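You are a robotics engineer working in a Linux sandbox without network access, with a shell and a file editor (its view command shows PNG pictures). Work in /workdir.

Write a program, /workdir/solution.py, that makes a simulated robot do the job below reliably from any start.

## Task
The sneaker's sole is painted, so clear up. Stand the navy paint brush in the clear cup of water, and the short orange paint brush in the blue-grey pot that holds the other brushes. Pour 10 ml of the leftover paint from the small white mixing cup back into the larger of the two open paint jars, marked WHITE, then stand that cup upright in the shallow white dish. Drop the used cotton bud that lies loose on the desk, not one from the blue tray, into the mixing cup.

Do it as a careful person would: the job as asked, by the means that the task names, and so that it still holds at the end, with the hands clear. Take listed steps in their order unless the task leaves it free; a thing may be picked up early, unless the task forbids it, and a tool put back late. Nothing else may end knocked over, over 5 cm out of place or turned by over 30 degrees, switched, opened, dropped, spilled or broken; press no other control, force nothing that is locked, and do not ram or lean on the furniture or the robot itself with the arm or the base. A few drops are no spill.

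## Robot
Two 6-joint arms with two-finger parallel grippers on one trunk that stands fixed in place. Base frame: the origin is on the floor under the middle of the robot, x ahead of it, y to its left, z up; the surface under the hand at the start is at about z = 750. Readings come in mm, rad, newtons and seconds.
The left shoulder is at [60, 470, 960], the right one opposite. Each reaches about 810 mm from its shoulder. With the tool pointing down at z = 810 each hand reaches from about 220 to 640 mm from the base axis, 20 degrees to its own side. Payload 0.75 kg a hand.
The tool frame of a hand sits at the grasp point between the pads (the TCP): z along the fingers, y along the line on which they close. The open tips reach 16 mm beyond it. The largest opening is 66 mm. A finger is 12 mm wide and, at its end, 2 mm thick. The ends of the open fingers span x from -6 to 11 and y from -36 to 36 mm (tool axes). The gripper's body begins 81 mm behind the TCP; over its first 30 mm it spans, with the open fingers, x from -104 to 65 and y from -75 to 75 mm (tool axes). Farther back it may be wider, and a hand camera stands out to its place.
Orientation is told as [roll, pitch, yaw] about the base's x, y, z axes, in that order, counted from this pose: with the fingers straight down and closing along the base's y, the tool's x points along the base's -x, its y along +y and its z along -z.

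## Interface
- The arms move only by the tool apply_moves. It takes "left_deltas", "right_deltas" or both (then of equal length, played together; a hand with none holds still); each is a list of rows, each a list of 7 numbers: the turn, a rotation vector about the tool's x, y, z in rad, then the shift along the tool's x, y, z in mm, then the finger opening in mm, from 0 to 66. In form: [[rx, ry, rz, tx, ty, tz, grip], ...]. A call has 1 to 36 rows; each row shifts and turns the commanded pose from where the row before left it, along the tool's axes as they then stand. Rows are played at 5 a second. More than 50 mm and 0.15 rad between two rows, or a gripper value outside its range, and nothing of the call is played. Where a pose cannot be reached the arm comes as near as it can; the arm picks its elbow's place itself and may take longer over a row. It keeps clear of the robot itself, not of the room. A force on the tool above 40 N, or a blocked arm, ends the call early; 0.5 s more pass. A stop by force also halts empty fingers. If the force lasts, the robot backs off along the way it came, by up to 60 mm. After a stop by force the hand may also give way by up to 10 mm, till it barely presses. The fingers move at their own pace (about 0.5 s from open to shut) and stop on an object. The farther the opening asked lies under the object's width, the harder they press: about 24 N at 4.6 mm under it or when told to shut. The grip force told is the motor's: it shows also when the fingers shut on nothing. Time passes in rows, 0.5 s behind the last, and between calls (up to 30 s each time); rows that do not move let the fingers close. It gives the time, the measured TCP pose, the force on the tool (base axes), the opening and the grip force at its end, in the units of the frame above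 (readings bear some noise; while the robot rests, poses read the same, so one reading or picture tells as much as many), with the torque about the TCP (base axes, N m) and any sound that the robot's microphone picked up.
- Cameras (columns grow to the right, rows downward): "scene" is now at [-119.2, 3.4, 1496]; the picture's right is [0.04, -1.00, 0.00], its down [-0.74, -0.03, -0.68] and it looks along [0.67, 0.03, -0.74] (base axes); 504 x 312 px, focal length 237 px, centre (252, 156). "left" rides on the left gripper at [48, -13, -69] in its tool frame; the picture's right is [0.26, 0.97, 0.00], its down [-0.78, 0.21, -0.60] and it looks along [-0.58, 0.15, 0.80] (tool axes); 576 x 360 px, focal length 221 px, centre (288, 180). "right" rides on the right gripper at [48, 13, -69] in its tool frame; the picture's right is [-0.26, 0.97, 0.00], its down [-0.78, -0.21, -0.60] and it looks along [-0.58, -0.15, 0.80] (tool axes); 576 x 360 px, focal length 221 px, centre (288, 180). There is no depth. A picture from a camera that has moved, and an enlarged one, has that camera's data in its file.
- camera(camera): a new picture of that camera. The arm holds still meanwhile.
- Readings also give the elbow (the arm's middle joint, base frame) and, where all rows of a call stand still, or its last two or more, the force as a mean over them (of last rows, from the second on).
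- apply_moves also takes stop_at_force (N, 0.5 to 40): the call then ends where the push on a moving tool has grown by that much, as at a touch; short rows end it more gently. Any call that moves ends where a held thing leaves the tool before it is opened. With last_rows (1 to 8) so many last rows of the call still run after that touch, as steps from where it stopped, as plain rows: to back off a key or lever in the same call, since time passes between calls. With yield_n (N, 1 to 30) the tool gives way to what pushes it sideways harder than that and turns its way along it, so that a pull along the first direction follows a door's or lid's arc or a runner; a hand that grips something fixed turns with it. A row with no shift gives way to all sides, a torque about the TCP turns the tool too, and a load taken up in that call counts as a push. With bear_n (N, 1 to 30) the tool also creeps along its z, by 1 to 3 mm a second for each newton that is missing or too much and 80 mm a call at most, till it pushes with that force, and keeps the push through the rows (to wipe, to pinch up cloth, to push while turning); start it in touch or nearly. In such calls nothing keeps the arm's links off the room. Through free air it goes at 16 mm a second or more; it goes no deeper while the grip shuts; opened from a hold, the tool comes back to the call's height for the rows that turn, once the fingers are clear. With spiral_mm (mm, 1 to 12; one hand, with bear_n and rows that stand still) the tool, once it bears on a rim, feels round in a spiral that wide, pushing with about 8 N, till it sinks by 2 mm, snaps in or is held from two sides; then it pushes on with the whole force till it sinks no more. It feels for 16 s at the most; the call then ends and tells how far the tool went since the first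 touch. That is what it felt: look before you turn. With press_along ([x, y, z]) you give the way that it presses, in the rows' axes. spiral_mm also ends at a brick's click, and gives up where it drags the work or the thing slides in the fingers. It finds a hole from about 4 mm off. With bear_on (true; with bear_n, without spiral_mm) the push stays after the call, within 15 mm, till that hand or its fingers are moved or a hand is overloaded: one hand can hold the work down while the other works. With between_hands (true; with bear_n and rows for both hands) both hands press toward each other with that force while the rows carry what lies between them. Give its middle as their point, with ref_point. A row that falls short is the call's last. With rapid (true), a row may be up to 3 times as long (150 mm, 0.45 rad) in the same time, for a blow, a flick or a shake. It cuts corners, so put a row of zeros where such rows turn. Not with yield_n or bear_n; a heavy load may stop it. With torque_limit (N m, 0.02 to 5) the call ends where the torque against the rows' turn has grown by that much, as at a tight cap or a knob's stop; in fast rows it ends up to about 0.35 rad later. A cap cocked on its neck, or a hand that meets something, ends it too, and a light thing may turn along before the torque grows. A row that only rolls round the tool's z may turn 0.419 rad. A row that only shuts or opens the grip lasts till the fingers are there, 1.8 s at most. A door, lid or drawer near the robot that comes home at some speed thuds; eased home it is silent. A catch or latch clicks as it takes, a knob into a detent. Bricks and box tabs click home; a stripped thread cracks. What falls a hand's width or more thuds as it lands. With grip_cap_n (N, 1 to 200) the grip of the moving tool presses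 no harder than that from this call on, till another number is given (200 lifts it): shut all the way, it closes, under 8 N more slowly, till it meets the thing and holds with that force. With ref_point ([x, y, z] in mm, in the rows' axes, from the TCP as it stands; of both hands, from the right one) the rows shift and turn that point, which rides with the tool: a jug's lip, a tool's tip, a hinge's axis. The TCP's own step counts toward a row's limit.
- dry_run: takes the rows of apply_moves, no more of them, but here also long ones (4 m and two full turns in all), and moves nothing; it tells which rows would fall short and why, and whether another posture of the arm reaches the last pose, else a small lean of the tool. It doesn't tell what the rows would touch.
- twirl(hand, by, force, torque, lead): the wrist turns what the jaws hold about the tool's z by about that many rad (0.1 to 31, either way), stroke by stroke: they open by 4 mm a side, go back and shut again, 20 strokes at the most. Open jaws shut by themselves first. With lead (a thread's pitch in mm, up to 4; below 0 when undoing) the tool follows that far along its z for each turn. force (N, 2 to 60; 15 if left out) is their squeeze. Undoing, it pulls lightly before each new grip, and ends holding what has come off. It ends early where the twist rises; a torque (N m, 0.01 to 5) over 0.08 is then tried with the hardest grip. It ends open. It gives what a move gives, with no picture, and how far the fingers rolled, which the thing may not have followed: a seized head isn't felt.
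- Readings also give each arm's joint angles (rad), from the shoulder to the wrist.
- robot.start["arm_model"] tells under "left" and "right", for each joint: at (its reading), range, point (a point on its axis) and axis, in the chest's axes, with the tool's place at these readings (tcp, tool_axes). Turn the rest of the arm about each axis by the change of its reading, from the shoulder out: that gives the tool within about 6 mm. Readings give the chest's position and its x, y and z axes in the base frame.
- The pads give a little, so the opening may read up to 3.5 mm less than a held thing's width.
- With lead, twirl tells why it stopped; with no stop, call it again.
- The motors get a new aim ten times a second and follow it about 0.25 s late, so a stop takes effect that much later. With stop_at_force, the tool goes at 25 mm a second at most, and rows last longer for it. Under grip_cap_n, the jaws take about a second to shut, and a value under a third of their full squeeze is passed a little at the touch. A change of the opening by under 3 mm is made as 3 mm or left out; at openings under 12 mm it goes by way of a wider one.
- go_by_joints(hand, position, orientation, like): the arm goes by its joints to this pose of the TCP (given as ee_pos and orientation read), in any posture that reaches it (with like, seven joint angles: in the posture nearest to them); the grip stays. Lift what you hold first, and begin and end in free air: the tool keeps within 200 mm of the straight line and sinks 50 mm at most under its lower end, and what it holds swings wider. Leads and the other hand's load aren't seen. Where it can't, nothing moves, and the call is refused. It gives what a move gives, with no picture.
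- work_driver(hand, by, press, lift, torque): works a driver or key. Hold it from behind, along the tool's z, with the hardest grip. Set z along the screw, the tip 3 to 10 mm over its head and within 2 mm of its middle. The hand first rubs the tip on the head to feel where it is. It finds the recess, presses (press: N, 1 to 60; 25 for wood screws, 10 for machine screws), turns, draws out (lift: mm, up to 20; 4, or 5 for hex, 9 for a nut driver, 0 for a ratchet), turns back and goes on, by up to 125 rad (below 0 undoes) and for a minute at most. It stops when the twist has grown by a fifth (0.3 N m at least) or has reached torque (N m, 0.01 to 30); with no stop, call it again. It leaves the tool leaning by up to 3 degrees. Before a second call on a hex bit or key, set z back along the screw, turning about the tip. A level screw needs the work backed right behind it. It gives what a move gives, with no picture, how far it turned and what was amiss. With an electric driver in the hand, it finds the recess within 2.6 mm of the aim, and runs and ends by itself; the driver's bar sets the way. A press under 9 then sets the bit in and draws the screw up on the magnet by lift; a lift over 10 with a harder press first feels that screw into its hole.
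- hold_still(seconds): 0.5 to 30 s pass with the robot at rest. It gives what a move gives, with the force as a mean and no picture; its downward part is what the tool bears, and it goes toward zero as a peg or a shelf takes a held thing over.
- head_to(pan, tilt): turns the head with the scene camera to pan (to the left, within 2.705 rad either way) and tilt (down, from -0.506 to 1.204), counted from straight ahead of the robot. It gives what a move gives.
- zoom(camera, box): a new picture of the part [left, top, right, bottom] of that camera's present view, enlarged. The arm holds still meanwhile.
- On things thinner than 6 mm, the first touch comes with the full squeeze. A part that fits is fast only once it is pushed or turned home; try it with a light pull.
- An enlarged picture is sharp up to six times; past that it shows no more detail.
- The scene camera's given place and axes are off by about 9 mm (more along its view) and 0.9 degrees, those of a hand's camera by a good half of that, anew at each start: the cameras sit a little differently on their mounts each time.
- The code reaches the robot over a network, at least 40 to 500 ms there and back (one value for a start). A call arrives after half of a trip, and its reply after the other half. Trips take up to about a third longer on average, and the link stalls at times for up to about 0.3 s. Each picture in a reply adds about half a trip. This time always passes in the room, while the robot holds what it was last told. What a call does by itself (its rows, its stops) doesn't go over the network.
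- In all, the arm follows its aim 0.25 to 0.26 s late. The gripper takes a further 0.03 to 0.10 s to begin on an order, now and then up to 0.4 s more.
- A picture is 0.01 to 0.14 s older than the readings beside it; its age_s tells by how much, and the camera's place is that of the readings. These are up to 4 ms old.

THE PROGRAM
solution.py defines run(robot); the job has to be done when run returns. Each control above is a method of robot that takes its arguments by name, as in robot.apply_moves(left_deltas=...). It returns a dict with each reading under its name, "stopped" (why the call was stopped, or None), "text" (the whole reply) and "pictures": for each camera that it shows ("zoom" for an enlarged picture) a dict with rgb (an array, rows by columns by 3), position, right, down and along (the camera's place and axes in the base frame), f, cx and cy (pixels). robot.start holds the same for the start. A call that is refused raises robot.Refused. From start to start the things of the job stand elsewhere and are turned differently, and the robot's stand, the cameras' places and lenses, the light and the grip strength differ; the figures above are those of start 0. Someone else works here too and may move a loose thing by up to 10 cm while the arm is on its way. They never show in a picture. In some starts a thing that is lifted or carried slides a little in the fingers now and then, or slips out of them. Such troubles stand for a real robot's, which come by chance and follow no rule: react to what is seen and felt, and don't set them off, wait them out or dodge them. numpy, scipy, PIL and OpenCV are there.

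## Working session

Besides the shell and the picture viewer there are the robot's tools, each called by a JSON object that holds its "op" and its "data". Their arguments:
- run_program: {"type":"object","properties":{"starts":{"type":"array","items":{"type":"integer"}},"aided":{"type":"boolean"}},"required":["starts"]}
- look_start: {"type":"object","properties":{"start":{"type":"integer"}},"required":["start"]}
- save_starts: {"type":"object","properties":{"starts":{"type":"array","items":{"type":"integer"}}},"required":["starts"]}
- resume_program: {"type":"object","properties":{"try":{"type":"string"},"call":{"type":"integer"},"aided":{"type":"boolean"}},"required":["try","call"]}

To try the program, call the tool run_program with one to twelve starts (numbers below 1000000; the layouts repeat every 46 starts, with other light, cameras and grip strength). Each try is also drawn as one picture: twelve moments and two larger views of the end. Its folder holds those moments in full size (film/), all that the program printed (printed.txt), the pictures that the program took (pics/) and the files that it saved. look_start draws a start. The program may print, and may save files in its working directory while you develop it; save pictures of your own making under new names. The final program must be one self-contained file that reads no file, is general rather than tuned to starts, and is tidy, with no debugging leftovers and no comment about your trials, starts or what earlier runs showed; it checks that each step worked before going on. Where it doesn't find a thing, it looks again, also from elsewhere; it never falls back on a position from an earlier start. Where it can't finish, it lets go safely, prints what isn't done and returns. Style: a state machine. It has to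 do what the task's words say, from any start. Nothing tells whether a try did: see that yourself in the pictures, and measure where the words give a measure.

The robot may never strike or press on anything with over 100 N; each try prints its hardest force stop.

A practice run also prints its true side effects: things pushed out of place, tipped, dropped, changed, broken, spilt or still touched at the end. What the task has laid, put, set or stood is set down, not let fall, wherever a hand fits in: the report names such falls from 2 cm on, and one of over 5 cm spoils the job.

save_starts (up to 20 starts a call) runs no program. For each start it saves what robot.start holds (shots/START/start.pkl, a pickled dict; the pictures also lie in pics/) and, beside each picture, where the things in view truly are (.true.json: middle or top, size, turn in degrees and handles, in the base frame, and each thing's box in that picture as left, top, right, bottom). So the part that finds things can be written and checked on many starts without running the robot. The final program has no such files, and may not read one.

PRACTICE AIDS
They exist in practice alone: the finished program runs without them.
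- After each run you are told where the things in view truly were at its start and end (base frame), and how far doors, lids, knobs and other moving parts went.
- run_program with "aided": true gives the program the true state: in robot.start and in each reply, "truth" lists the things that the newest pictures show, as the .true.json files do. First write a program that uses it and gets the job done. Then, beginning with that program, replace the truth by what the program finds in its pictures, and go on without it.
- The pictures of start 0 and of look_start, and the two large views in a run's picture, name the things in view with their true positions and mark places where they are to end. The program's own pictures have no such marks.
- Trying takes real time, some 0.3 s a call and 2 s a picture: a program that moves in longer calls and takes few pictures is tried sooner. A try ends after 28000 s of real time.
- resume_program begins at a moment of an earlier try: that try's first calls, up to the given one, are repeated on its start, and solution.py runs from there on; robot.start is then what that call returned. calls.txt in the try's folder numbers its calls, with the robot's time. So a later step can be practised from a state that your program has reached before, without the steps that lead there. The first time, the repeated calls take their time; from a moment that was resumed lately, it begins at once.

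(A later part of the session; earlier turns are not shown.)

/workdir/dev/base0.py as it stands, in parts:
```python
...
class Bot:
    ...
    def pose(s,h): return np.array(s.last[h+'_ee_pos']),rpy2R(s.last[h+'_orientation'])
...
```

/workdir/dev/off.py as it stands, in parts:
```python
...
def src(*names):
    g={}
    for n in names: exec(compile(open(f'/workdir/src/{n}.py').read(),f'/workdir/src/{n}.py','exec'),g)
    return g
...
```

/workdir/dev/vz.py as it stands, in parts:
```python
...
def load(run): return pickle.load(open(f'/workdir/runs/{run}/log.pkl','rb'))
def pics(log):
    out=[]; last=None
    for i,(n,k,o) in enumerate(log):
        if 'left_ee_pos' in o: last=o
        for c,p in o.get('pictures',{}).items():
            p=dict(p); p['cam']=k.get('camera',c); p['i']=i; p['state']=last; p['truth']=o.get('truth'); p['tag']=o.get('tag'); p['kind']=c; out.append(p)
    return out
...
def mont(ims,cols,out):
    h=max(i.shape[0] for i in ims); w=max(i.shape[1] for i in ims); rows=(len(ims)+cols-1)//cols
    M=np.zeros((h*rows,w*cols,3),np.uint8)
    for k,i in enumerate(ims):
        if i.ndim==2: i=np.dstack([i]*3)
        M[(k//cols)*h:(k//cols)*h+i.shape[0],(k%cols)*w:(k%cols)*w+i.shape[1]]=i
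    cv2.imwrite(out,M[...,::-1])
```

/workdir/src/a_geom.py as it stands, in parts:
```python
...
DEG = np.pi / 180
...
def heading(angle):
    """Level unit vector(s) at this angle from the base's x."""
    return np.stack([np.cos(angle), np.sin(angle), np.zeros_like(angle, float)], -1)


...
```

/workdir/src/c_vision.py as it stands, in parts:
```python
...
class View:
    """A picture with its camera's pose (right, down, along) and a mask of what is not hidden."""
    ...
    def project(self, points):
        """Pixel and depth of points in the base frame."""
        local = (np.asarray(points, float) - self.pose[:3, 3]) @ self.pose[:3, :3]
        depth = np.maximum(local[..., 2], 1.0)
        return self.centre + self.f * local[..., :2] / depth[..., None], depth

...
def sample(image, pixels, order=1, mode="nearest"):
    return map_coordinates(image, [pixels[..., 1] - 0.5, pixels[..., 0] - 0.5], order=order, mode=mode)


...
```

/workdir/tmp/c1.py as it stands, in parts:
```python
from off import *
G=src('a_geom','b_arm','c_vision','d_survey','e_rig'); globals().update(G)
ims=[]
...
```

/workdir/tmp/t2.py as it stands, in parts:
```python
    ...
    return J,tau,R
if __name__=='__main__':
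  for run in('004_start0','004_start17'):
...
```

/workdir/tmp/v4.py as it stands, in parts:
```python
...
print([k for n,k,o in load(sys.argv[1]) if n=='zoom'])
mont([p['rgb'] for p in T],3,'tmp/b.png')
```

View /workdir/tmp/a.png

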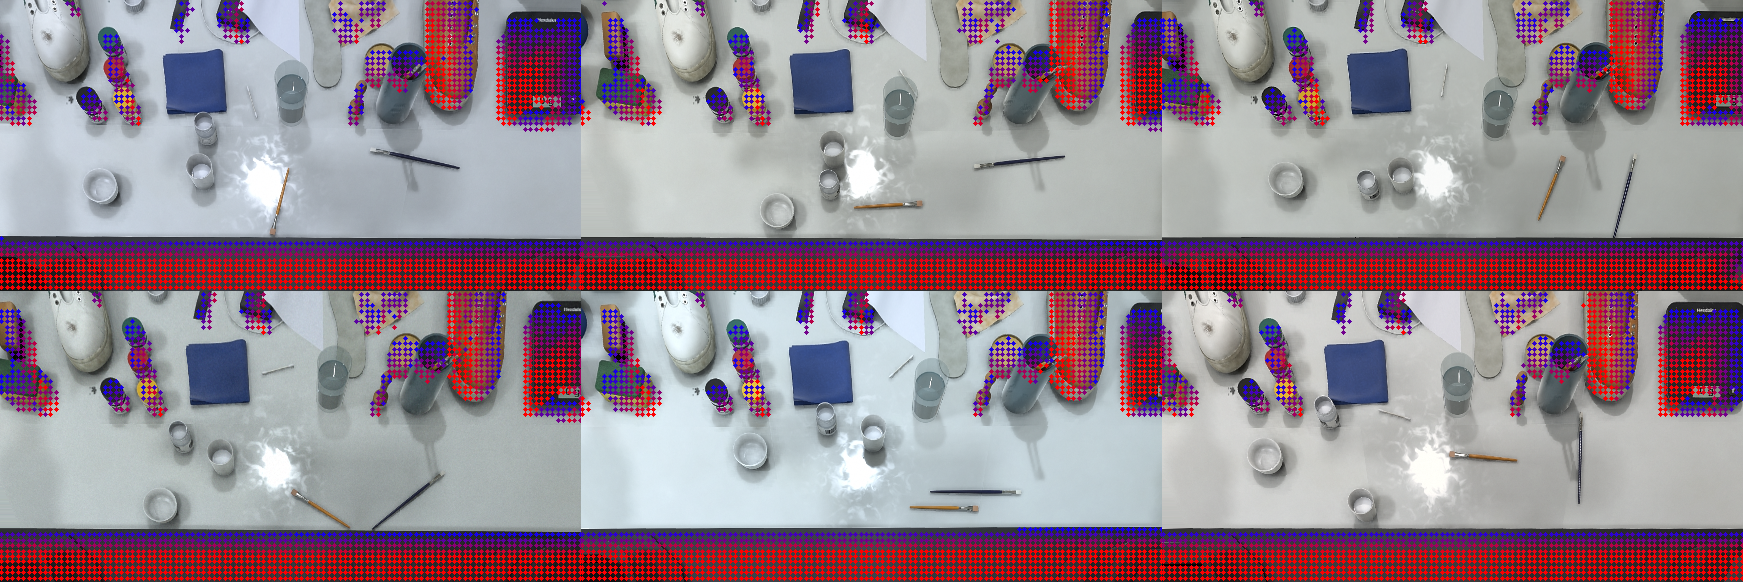

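{"op": "run_program", "data": {"starts": [0], "aided": true}}

```text
start 0: the program ran to its end; ended at 221 s after 171 calls; force stops 0; side effects: none; picture: runs/007_start0/film.png
truly, at the start (base frame, mm): navy paint brush middle [391.0, -273.0, 753.0], turned 79.0 degrees; rinsing cup middle [490.0, -2.0, 793.0], turned -123.0 degrees; short orange paint brush middle [296.0, 21.0, 753.0], turned 166.0 degrees; brush pot middle [505.0, -225.0, 800.0], turned 180.0 degrees; mixing cup middle [343.0, 189.0, 773.0], turned 171.0 degrees; white paint jar middle [439.0, 181.0, 771.0], turned 26.0 degrees; white paint dish middle [314.0, 403.0, 764.0], turned 56.0 degrees; cotton bud middle [514.0, 84.0, 752.0], turned -163.0 degrees; red paint brush middle [485.0, -232.0, 838.0], turned 179.0 degrees; yellow paint brush middle [484.0, -219.0, 837.0], turned -178.0 degrees; wax dauber middle [492.0, -142.0, 785.0], turned -180.0 degrees; yellow jar cap middle [484.0, 346.0, 789.0], turned -90.0 degrees; yellow paint jar middle [484.0, 346.0, 771.0], turned -90.0 degrees; folded cleaning cloth middle [555.0, 210.0, 753.0], its own corners [[617.0, 280.0, 751.0], [610.0, 281.0, 753.0], [611.0, 277.0, 754.0], [615.0, 273.0, 756.0]], 27% lying open; black jar cap middle [486.0, 422.0, 789.0], turned -90.0 degrees; red jar cap middle [547.0, 366.0, 789.0], turned -90.0 degrees
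truly, at the end (base frame, mm): navy paint brush middle [391.0, -273.0, 753.0], turned 79.0 degrees; rinsing cup middle [490.0, -2.0, 793.0], turned -123.0 degrees; short orange paint brush middle [296.0, 21.0, 753.0], turned 166.0 degrees; brush pot middle [505.0, -225.0, 800.0], turned 180.0 degrees; mixing cup middle [314.0, 401.0, 780.0], turned -1.0 degrees; white paint jar middle [439.0, 181.0, 771.0], turned 26.0 degrees; white paint dish middle [314.0, 403.0, 764.0], turned 55.0 degrees; black jar cap middle [486.0, 422.0, 789.0], turned -90.0 degrees; yellow jar cap middle [484.0, 346.0, 789.0], turned -90.0 degrees; black paint jar middle [486.0, 422.0, 771.0], turned -90.0 degrees; yellow paint jar middle [484.0, 346.0, 771.0], turned -90.0 degrees; red paint brush middle [485.0, -232.0, 838.0], turned 179.0 degrees; red jar cap middle [547.0, 366.0, 789.0], turned -90.0 degrees; kitchen scale tare button middle [504.0, -605.0, 769.0], slid to -0.0 (shut 0.0, open 2.0); yellow paint brush middle [484.0, -219.0, 837.0], turned -178.0 degrees; red paint jar middle [547.0, 366.0, 771.0], turned -90.0 degrees
truly, parts that move: kitchen scale tare button slides from 0 (shut) to 2 (open) mm: -0 at the start, -0 to -0 on the way, -0 at the end
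```

```bash
cd /workdir; d=$(ls -d runs/*_start0 | tail -1); echo $d; cat $d/dbg.txt
```

```text
runs/007_start0
off [-1.44 -0.12  0.19  5.38 -1.59  2.24]
white dish 0.98985237 0.0 [316.03 398.54   0.  ]
white dish 0.930202 0.0 [316.24 399.09   0.  ]
white dish 0.87592787 0.0 [315.97 400.91   0.  ]
white paint jar 0.9698853 0.16666666666666669 [441.97 179.25   0.  ]
white paint jar 0.990579 0.0 [442.09 179.35   0.  ]
white paint jar 0.9773098 0.30465150508896643 [442.49 179.3    0.  ]
mixing cup 0.99127454 0.0 [346.22 187.33   0.  ]
mixing cup 0.95537317 0.2940400023600079 [345.85 187.11   0.  ]
mixing cup 0.82588303 0.0 [346.16 187.16   0.  ]
pre 0.9465896 0.32040181245034444
at [ 0.9  -1.93 -0.23] [-6.1  9.4  5.1]
grip 49.6 clock: 105.0
left_ee_pos: [351.9, 176.8, 796.0]
left_orientation: [0.042, -0.562, 0.381]
left_contact_force: [-5.1, 7.4, 4.1]
left_mean force: [-4.9, 7.68, 4.11]
left_torque: [-0.2, 0.04, -0.05]
left_grip_width: 49.6
left_gripper_force: 8.2
left_joint angles: [1.047, 0.51, 0.0, 1.925, -0.792, 0.843, 2.021]
left_elbow: [158.9, 298.1, 1192.9]
right_ee_pos: [299.8, -469.8, 1046.4]
right_orientation: [0.0, 0.014, 0.002]
right_contact_force: [0.2, 0.6, 0.8]
right_mean force: [0.59, 0.03, -0.06]
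right_torque: [0.02, 0.0, 0.01]
right_grip_width: 66.0
right_gripper_force: 0.0
right_joint angles: [0.0, -0.384, 0.0, 2.002, 0.0, 1.538, -0.002]
right_elbow: [3.1, -470.1, 1259.9]
left joints allow a turn about the tool's z of: [5.061, -1.047]
chest position: [0.1, 0.1, 959.9]
chest axes: [[1.0, 0.0, 0.0], [0.0, 1.0, 0.0], [0.0, 0.0, 1.0]]
head pan, tilt: [0.0, 0.948]
lifted 49.6
pour yaw 220.0 [np.float64(35.0108137747471), np.float64(41.47347683397186), np.float64(31.38998597134062), np.float64(30.43763021390864)]
30 clock 126.6 tilt 30.4 lip err [ 0.18 -0.18 -2.34] 48.8 
45 clock 130.9 tilt 45.5 lip err [ 1.51 -0.53  1.32] 48.8 
55 clock 134.9 tilt 55.7 lip err [-0.87  0.59  1.42] 48.8 
60 clock 138.2 tilt 60.5 lip err [-0.18 -1.33  0.54] 48.8 
64 clock 141.7 tilt 64.4 lip err [-1.02  0.86 -2.28] 48.8 
67 clock 144.8 tilt 67.7 lip err [-1.34 -0.26 -0.27] 48.8 
70 clock 147.9 tilt 70.6 lip err [ 1.74 -1.63  0.79] 48.8 
73 clock 151.1 tilt 73.6 lip err [-0.21  1.21 -0.55] 48.8 
76 clock 154.2 tilt 76.3 lip err [-1.05 -1.12 -0.15] 48.8 
76 clock 160.0 tilt 76.3 lip err [-1.04 -1.41 -0.35] 48.8 
45 clock 163.6 tilt 45.7 lip err [ 0.36  2.5  -1.37] 48.8 
0 clock 168.3 tilt 1.1 lip err [ 0.26  2.4  -1.57] 48.8 
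set [12.5  1.  -7.9]
white paint jar 0.92268574 0.0 [442.53 179.23   0.  ]
white paint jar 0.9709041 0.0 [442.51 179.23   0.  ]
white paint jar 0.9391448 0.30094678233594335 [442.21 179.11   0.  ]
mixing cup 0.7051114 0.0 [317.46 399.84   0.  ]
mixing cup 0.60298306 2.2432437706484527 [317.46 399.84   0.  ]
mixing cup 0.5928924 2.3629826444747613 [317.41 399.77   0.  ]
```

```bash
cd /workdir; cat > tmp/v7.py <<'E'
from off import *
L=load(sys.argv[1]); P=pics(L)
def lab(im,t): im=np.ascontiguousarray(im); cv2.putText(im,t,(4,16),0,.6,(255,0,0),2); return im
H=[lab(cv2.resize(p['rgb'][40:300,170:430],None,fx=1.5,fy=1.5,interpolation=cv2.INTER_CUBIC),p['tag']) for p in P if p['cam']=='left' and p['tag'].split(' ')[0] in('pour','held','at')]
mont(H[:1]+H[2:],5,'tmp/a.png')
mont([lab(p['rgb'][30:290,110:400],p['tag']) for p in P if p['cam']=='scene' and p['tag'][:4]=='pour'],6,'tmp/b.png')
mont([lab(p['rgb'][:,110:470],p['tag']) for p in P if p['kind']=='zoom' and p['tag'][:3]=='lev'],5,'tmp/c.png')
E
./py tmp/v7.py 007_start0
```

```text
Traceback (most recent call last):
  File "/workdir/tmp/v7.py", line 4, in <module>
    H=[lab(cv2.resize(p['rgb'][40:300,170:430],None,fx=1.5,fy=1.5,interpolation=cv2.INTER_CUBIC),p['tag']) for p in P if p['cam']=='left' and p['tag'].split(' ')[0] in('pour','held','at')]
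                                                                                                                                              ^^^^^^^^^^^^^^
AttributeError: 'NoneType' object has no attribute 'split'
```

View /workdir/tmp/a.png

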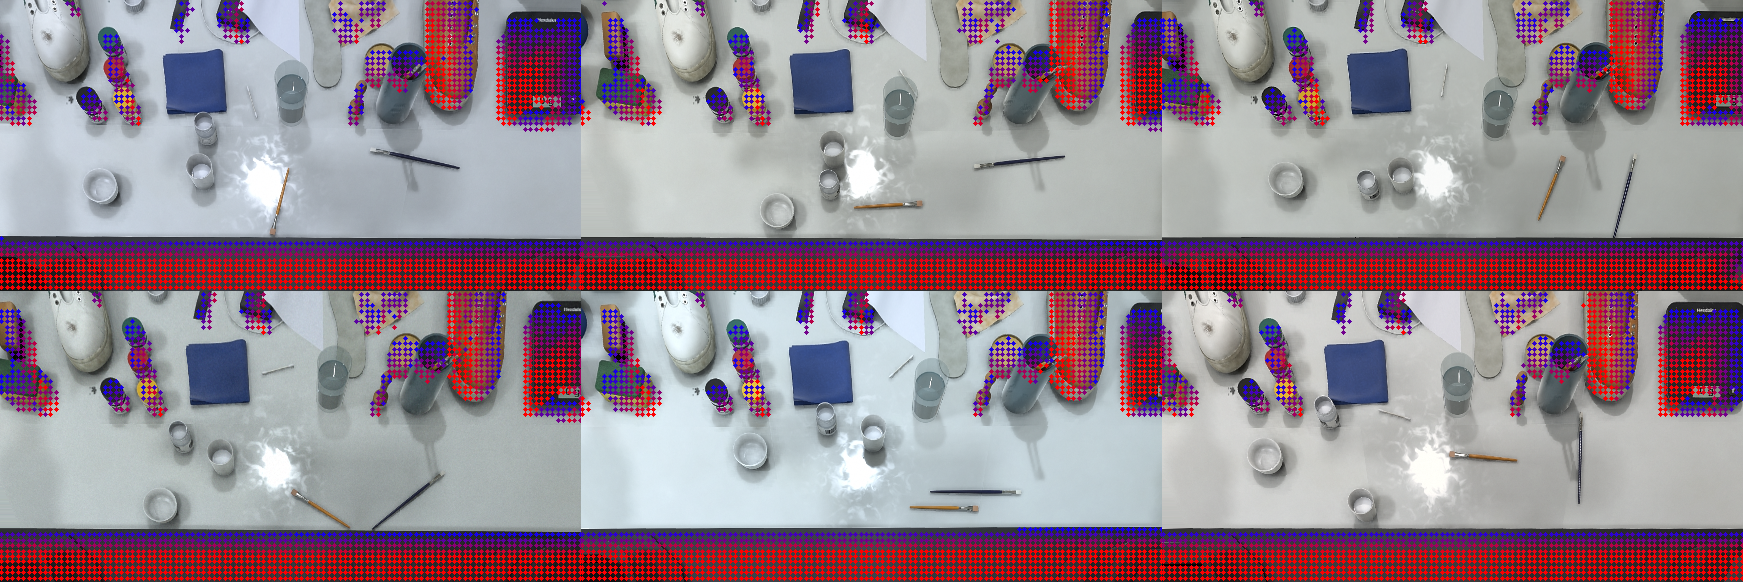

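View /workdir/tmp/c.png

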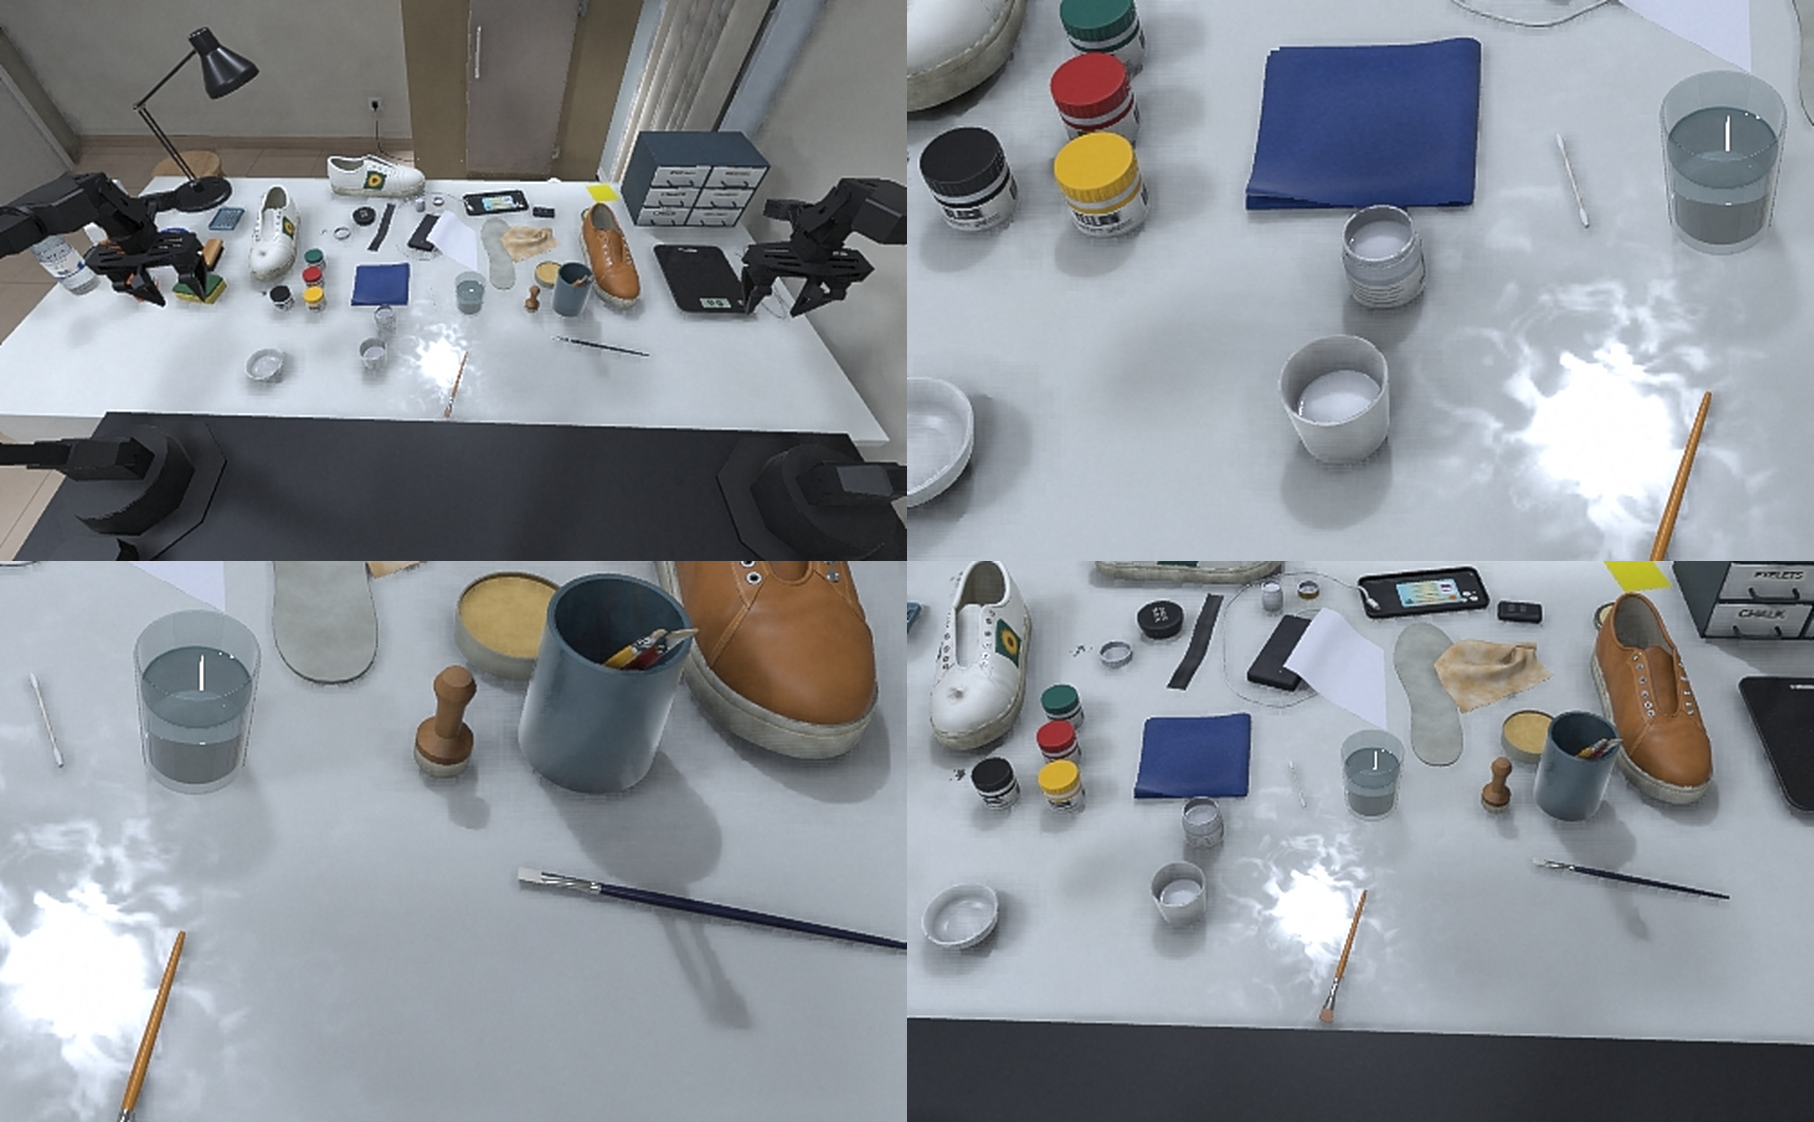

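```bash
cd /workdir; sed -i "s/p\['tag'\]=o.get('tag')/p['tag']=o.get('tag') or ''; p['est']=o.get('est')/" dev/vz.py; rm tmp/[abc].png; ./py tmp/v7.py 007_start0; ls tmp/[abc].png
```

```text
tmp/a.png
tmp/b.png
tmp/c.png
```

View /workdir/tmp/a.png

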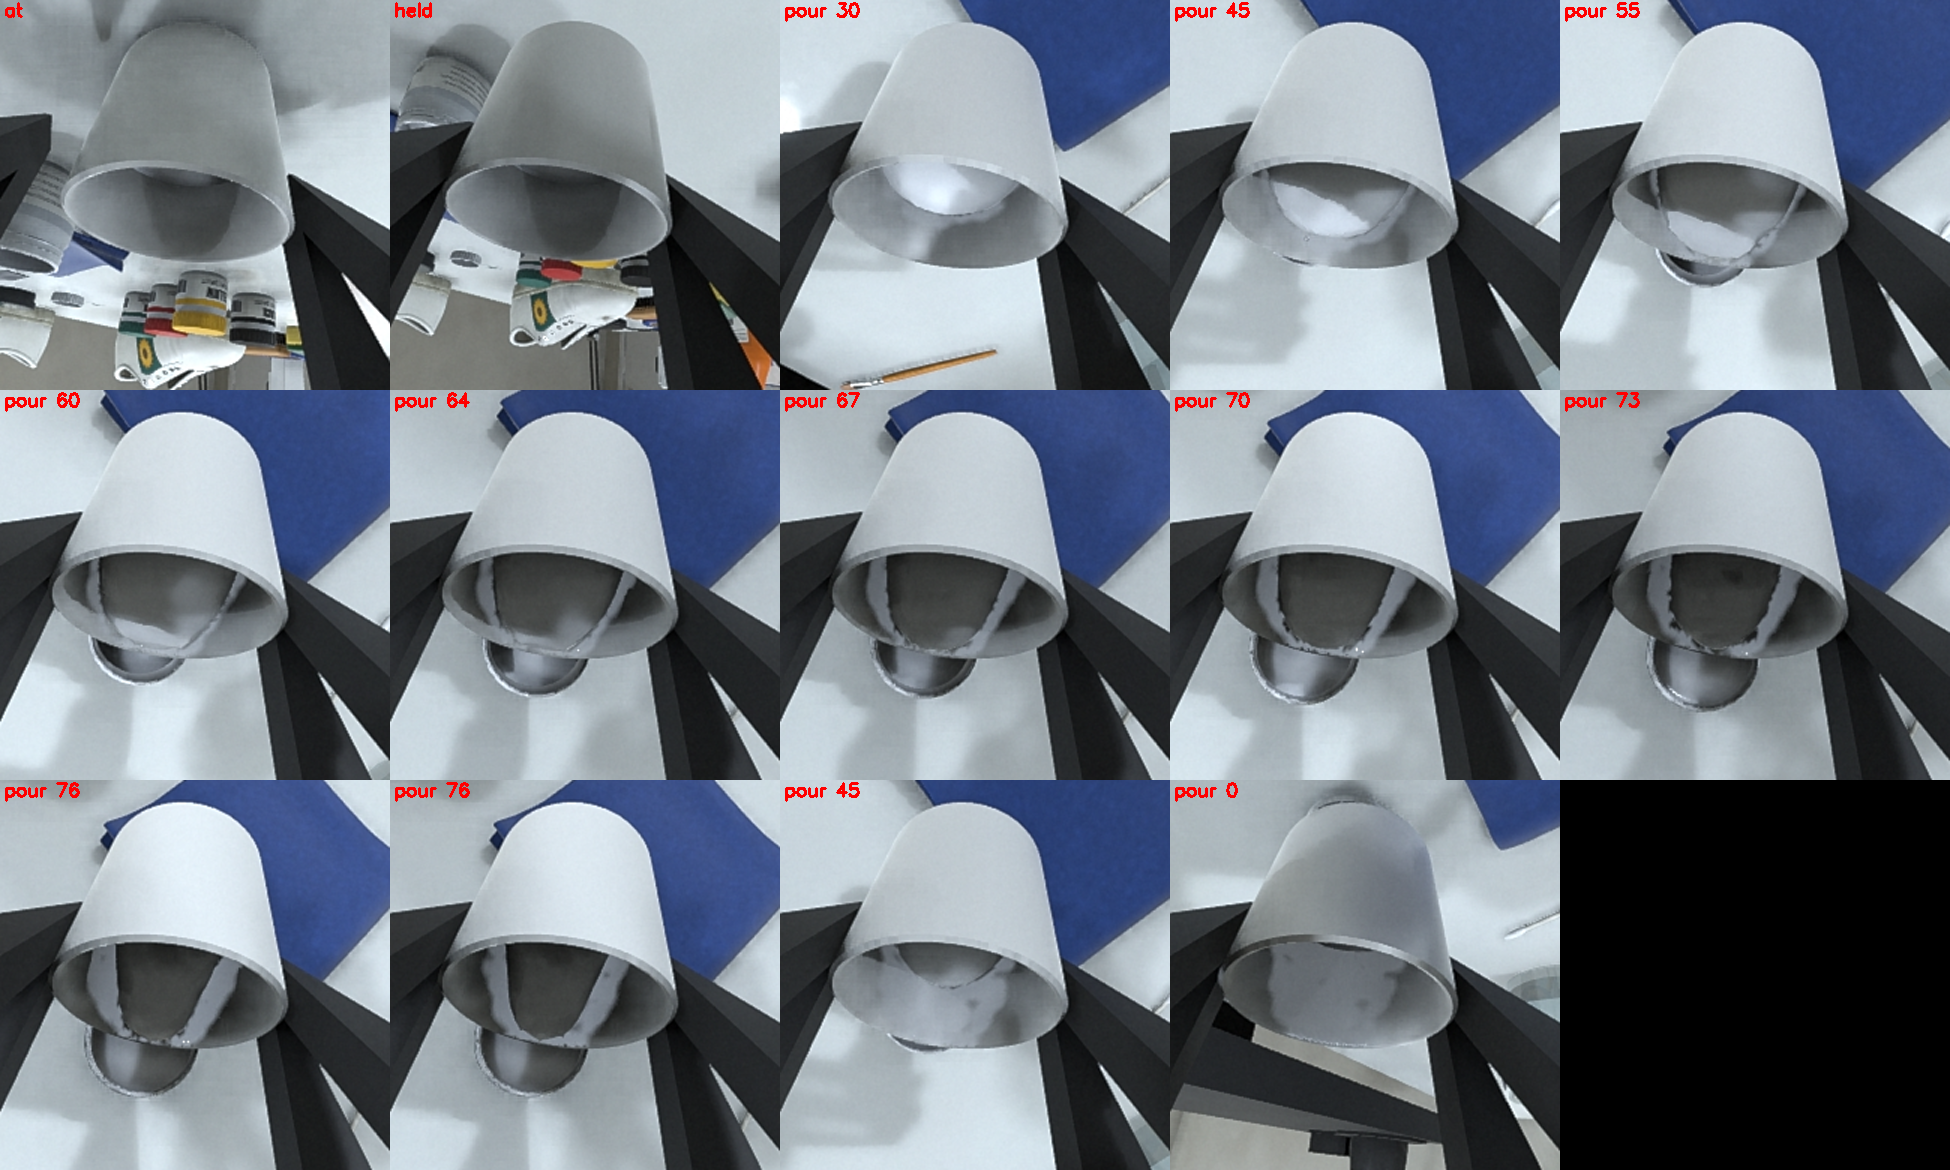

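View /workdir/tmp/c.png

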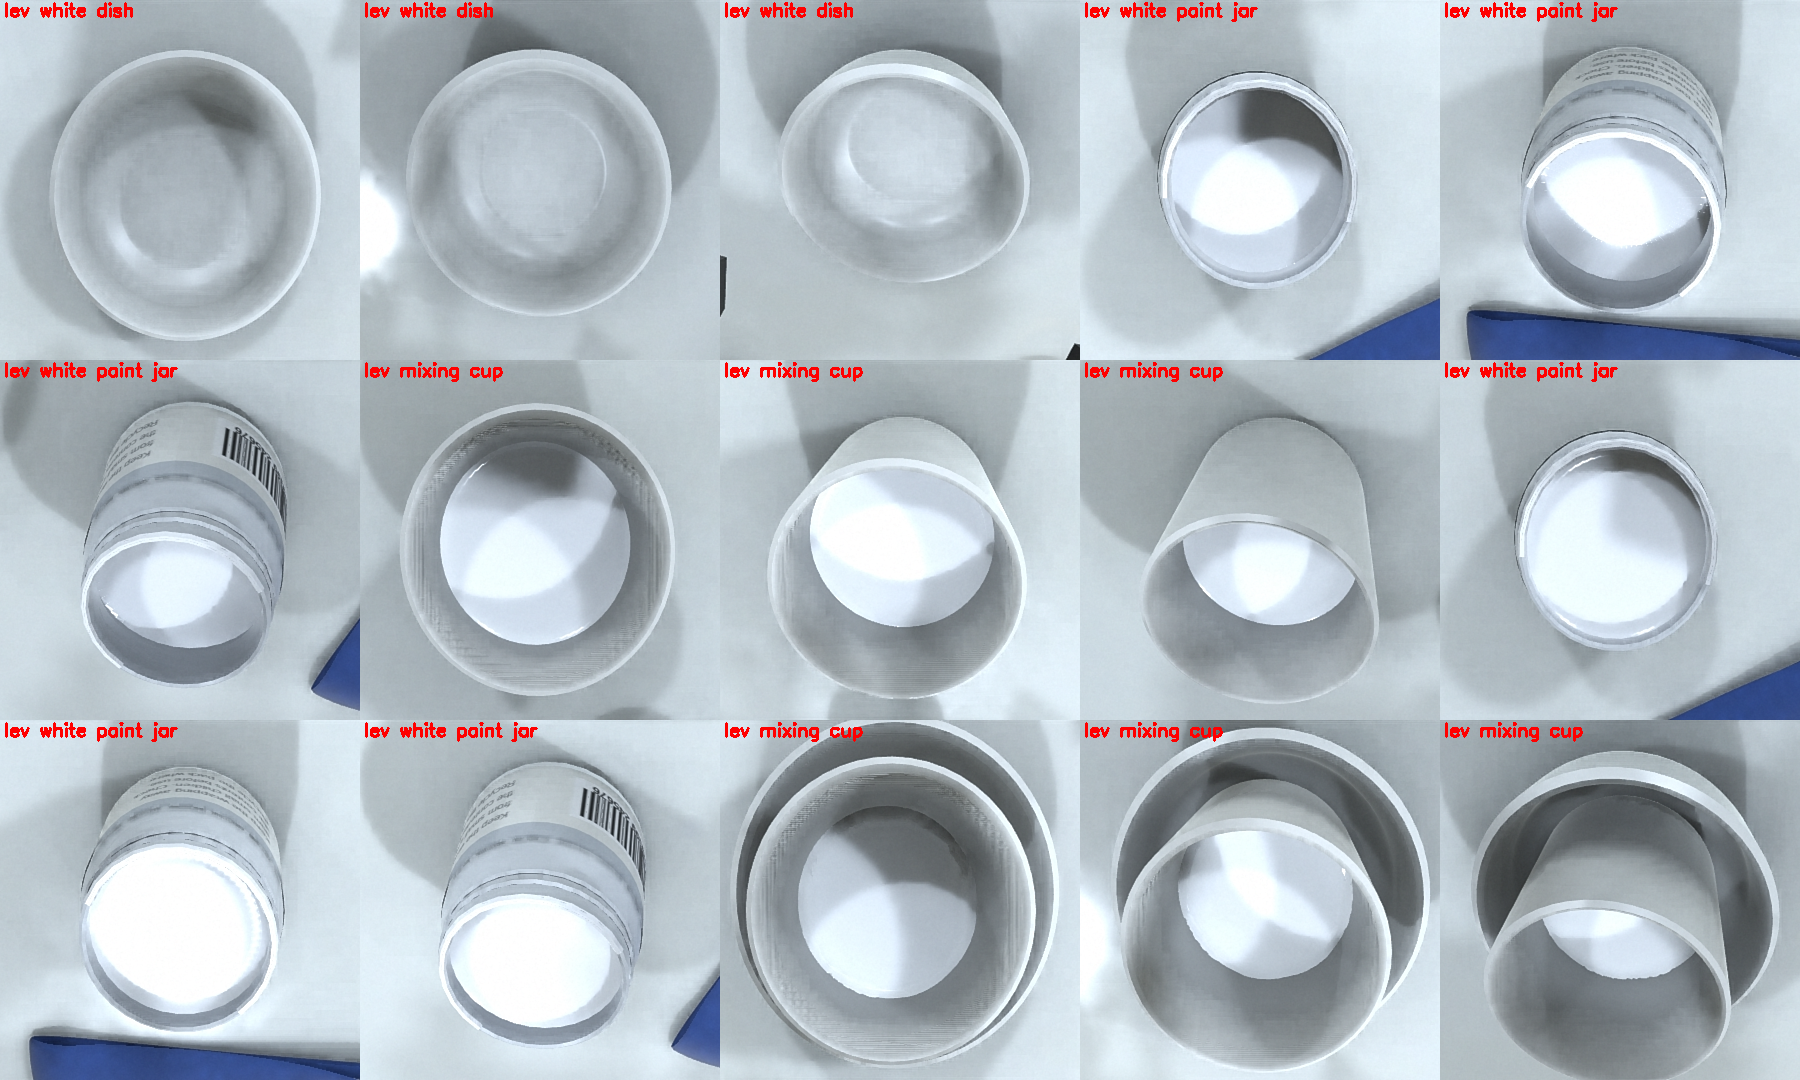

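```bash
cd /workdir; cat > tmp/l1.py <<'E'
from off import *
G=src('a_geom','b_arm','c_vision','d_survey','e_rig'); globals().update(G)
def edge(v,c,r,z,sign,ang,vis=None):
    a=heading(ang); I=v.gray
    P=np.r_[c,z]+r*a; d=(sample(I,v.project(P-.15*a)[0])-sample(I,v.project(P+.15*a)[0]))*sign
    if vis is not None:
        cam=v.pose[:3,3]; Q=P+(cam-P)*((vis[1]-z)/(cam[2]-z)); d=d*(np.linalg.norm(Q[:,:2]-c,axis=1)<vis[0]-1)
    return np.tanh(d/.04).mean()
ang=np.arange(180)*2*DEG
def sets(run):
    P=[p for p in pics(load(run)) if p['est'] and p['tag'][:3]=='lev']
    return [P[i:i+3] for i in range(0,len(P),3)]
if __name__=='__main__':
  ims=[]
  for k,Q in enumerate(sets(sys.argv[1])):
    if k==0: continue
    cup='cup' in Q[0]['tag']; top=750+(45 if cup else 42)+(7.5 if k==4 else 0); ri,ro=(25.5,27) if cup else (17.8,19.6); V=[]; o=[]
    for p in Q:
        v=View(p); v.pose=p['est'][0]; v.gray=cv2.GaussianBlur(v.log.mean(2),(0,0),.7); c=p['est'][1][:2]
        f=lambda x:-edge(v,c+x[:2],ri+x[2],top+x[3],-1,ang)
        x=min((np.array([a,b,r,0]) for a in np.arange(-3,3,.3) for b in np.arange(-3,3,.3) for r in(-.4,0,.4)),key=f)
        x=np.r_[minimize(lambda y:f(np.r_[y,0]),x[:3],method='Nelder-Mead',options=dict(initial_simplex=x[:3]+np.vstack([np.zeros(3),np.eye(3)*.2]))).x,0]
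        o.append((x[:3]+[0,0,ri]).round(2)); v.c=c+x[:2]; V.append(v)
    rs=np.arange(19,27,.05) if cup else np.arange(14,21,.05); ds=np.arange(2,45,.1)
    M=np.array([[[edge(v,v.c,r,top-d,1,ang[::2],(ri,top)) for r in rs[::2]] for d in ds[::2]] for v in V])
    i,j=np.unravel_index(M.sum(0).argmax(),M.shape[1:]); x=minimize(lambda x:-sum(edge(v,v.c,x[0],top-x[1],1,ang,(ri,top)) for v in V),[rs[2*j],ds[2*i]],method='Nelder-Mead').x
    print(Q[0]['tag'],o,'r,depth',x,[np.unravel_index(m.argmax(),m.shape)*np.array([.2,.1])+[2,rs[0]] for m in M])
    ims.append(cv2.resize(np.dstack((M/M.max()).clip(0)*255).astype(np.uint8),None,fx=3,fy=2))
  mont(ims,4,'tmp/a.png')
E
./py tmp/l1.py 007_start0
```

```text
lev white paint jar [array([-0.02, -0.11, 18.1 ]), array([-0.21,  0.01, 17.91]), array([-0.38, -0.37, 17.98])] r,depth [19.93 13.72] [array([36.4, 14.8]), array([ 7.6, 16.3]), array([12.8, 19.2])]
lev mixing cup [array([ 0.21,  0.17, 25.82]), array([ 0.17,  0.25, 25.77]), array([ 0.17, -0.14, 25.49])] r,depth [21.72 23.84] [array([23. , 21.6]), array([23.8, 21.7]), array([23.6, 21.5])]
lev white paint jar [array([ 0.03, -0.06, 18.11]), array([-0.41, -0.06, 18.08]), array([-0.36, -0.47, 17.85])] r,depth [17.83  5.17] [array([ 5. , 14.9]), array([ 2.2, 16.4]), array([ 5. , 17.7])]
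lev mixing cup [array([-1.43, -1.33, 25.58]), array([-1.3 , -0.67, 25.8 ]), array([-1.39, -0.18, 25.16])] r,depth [20.83 32.58] [array([24. , 19.2]), array([32. , 20.5]), array([31.6, 20.3])]
```

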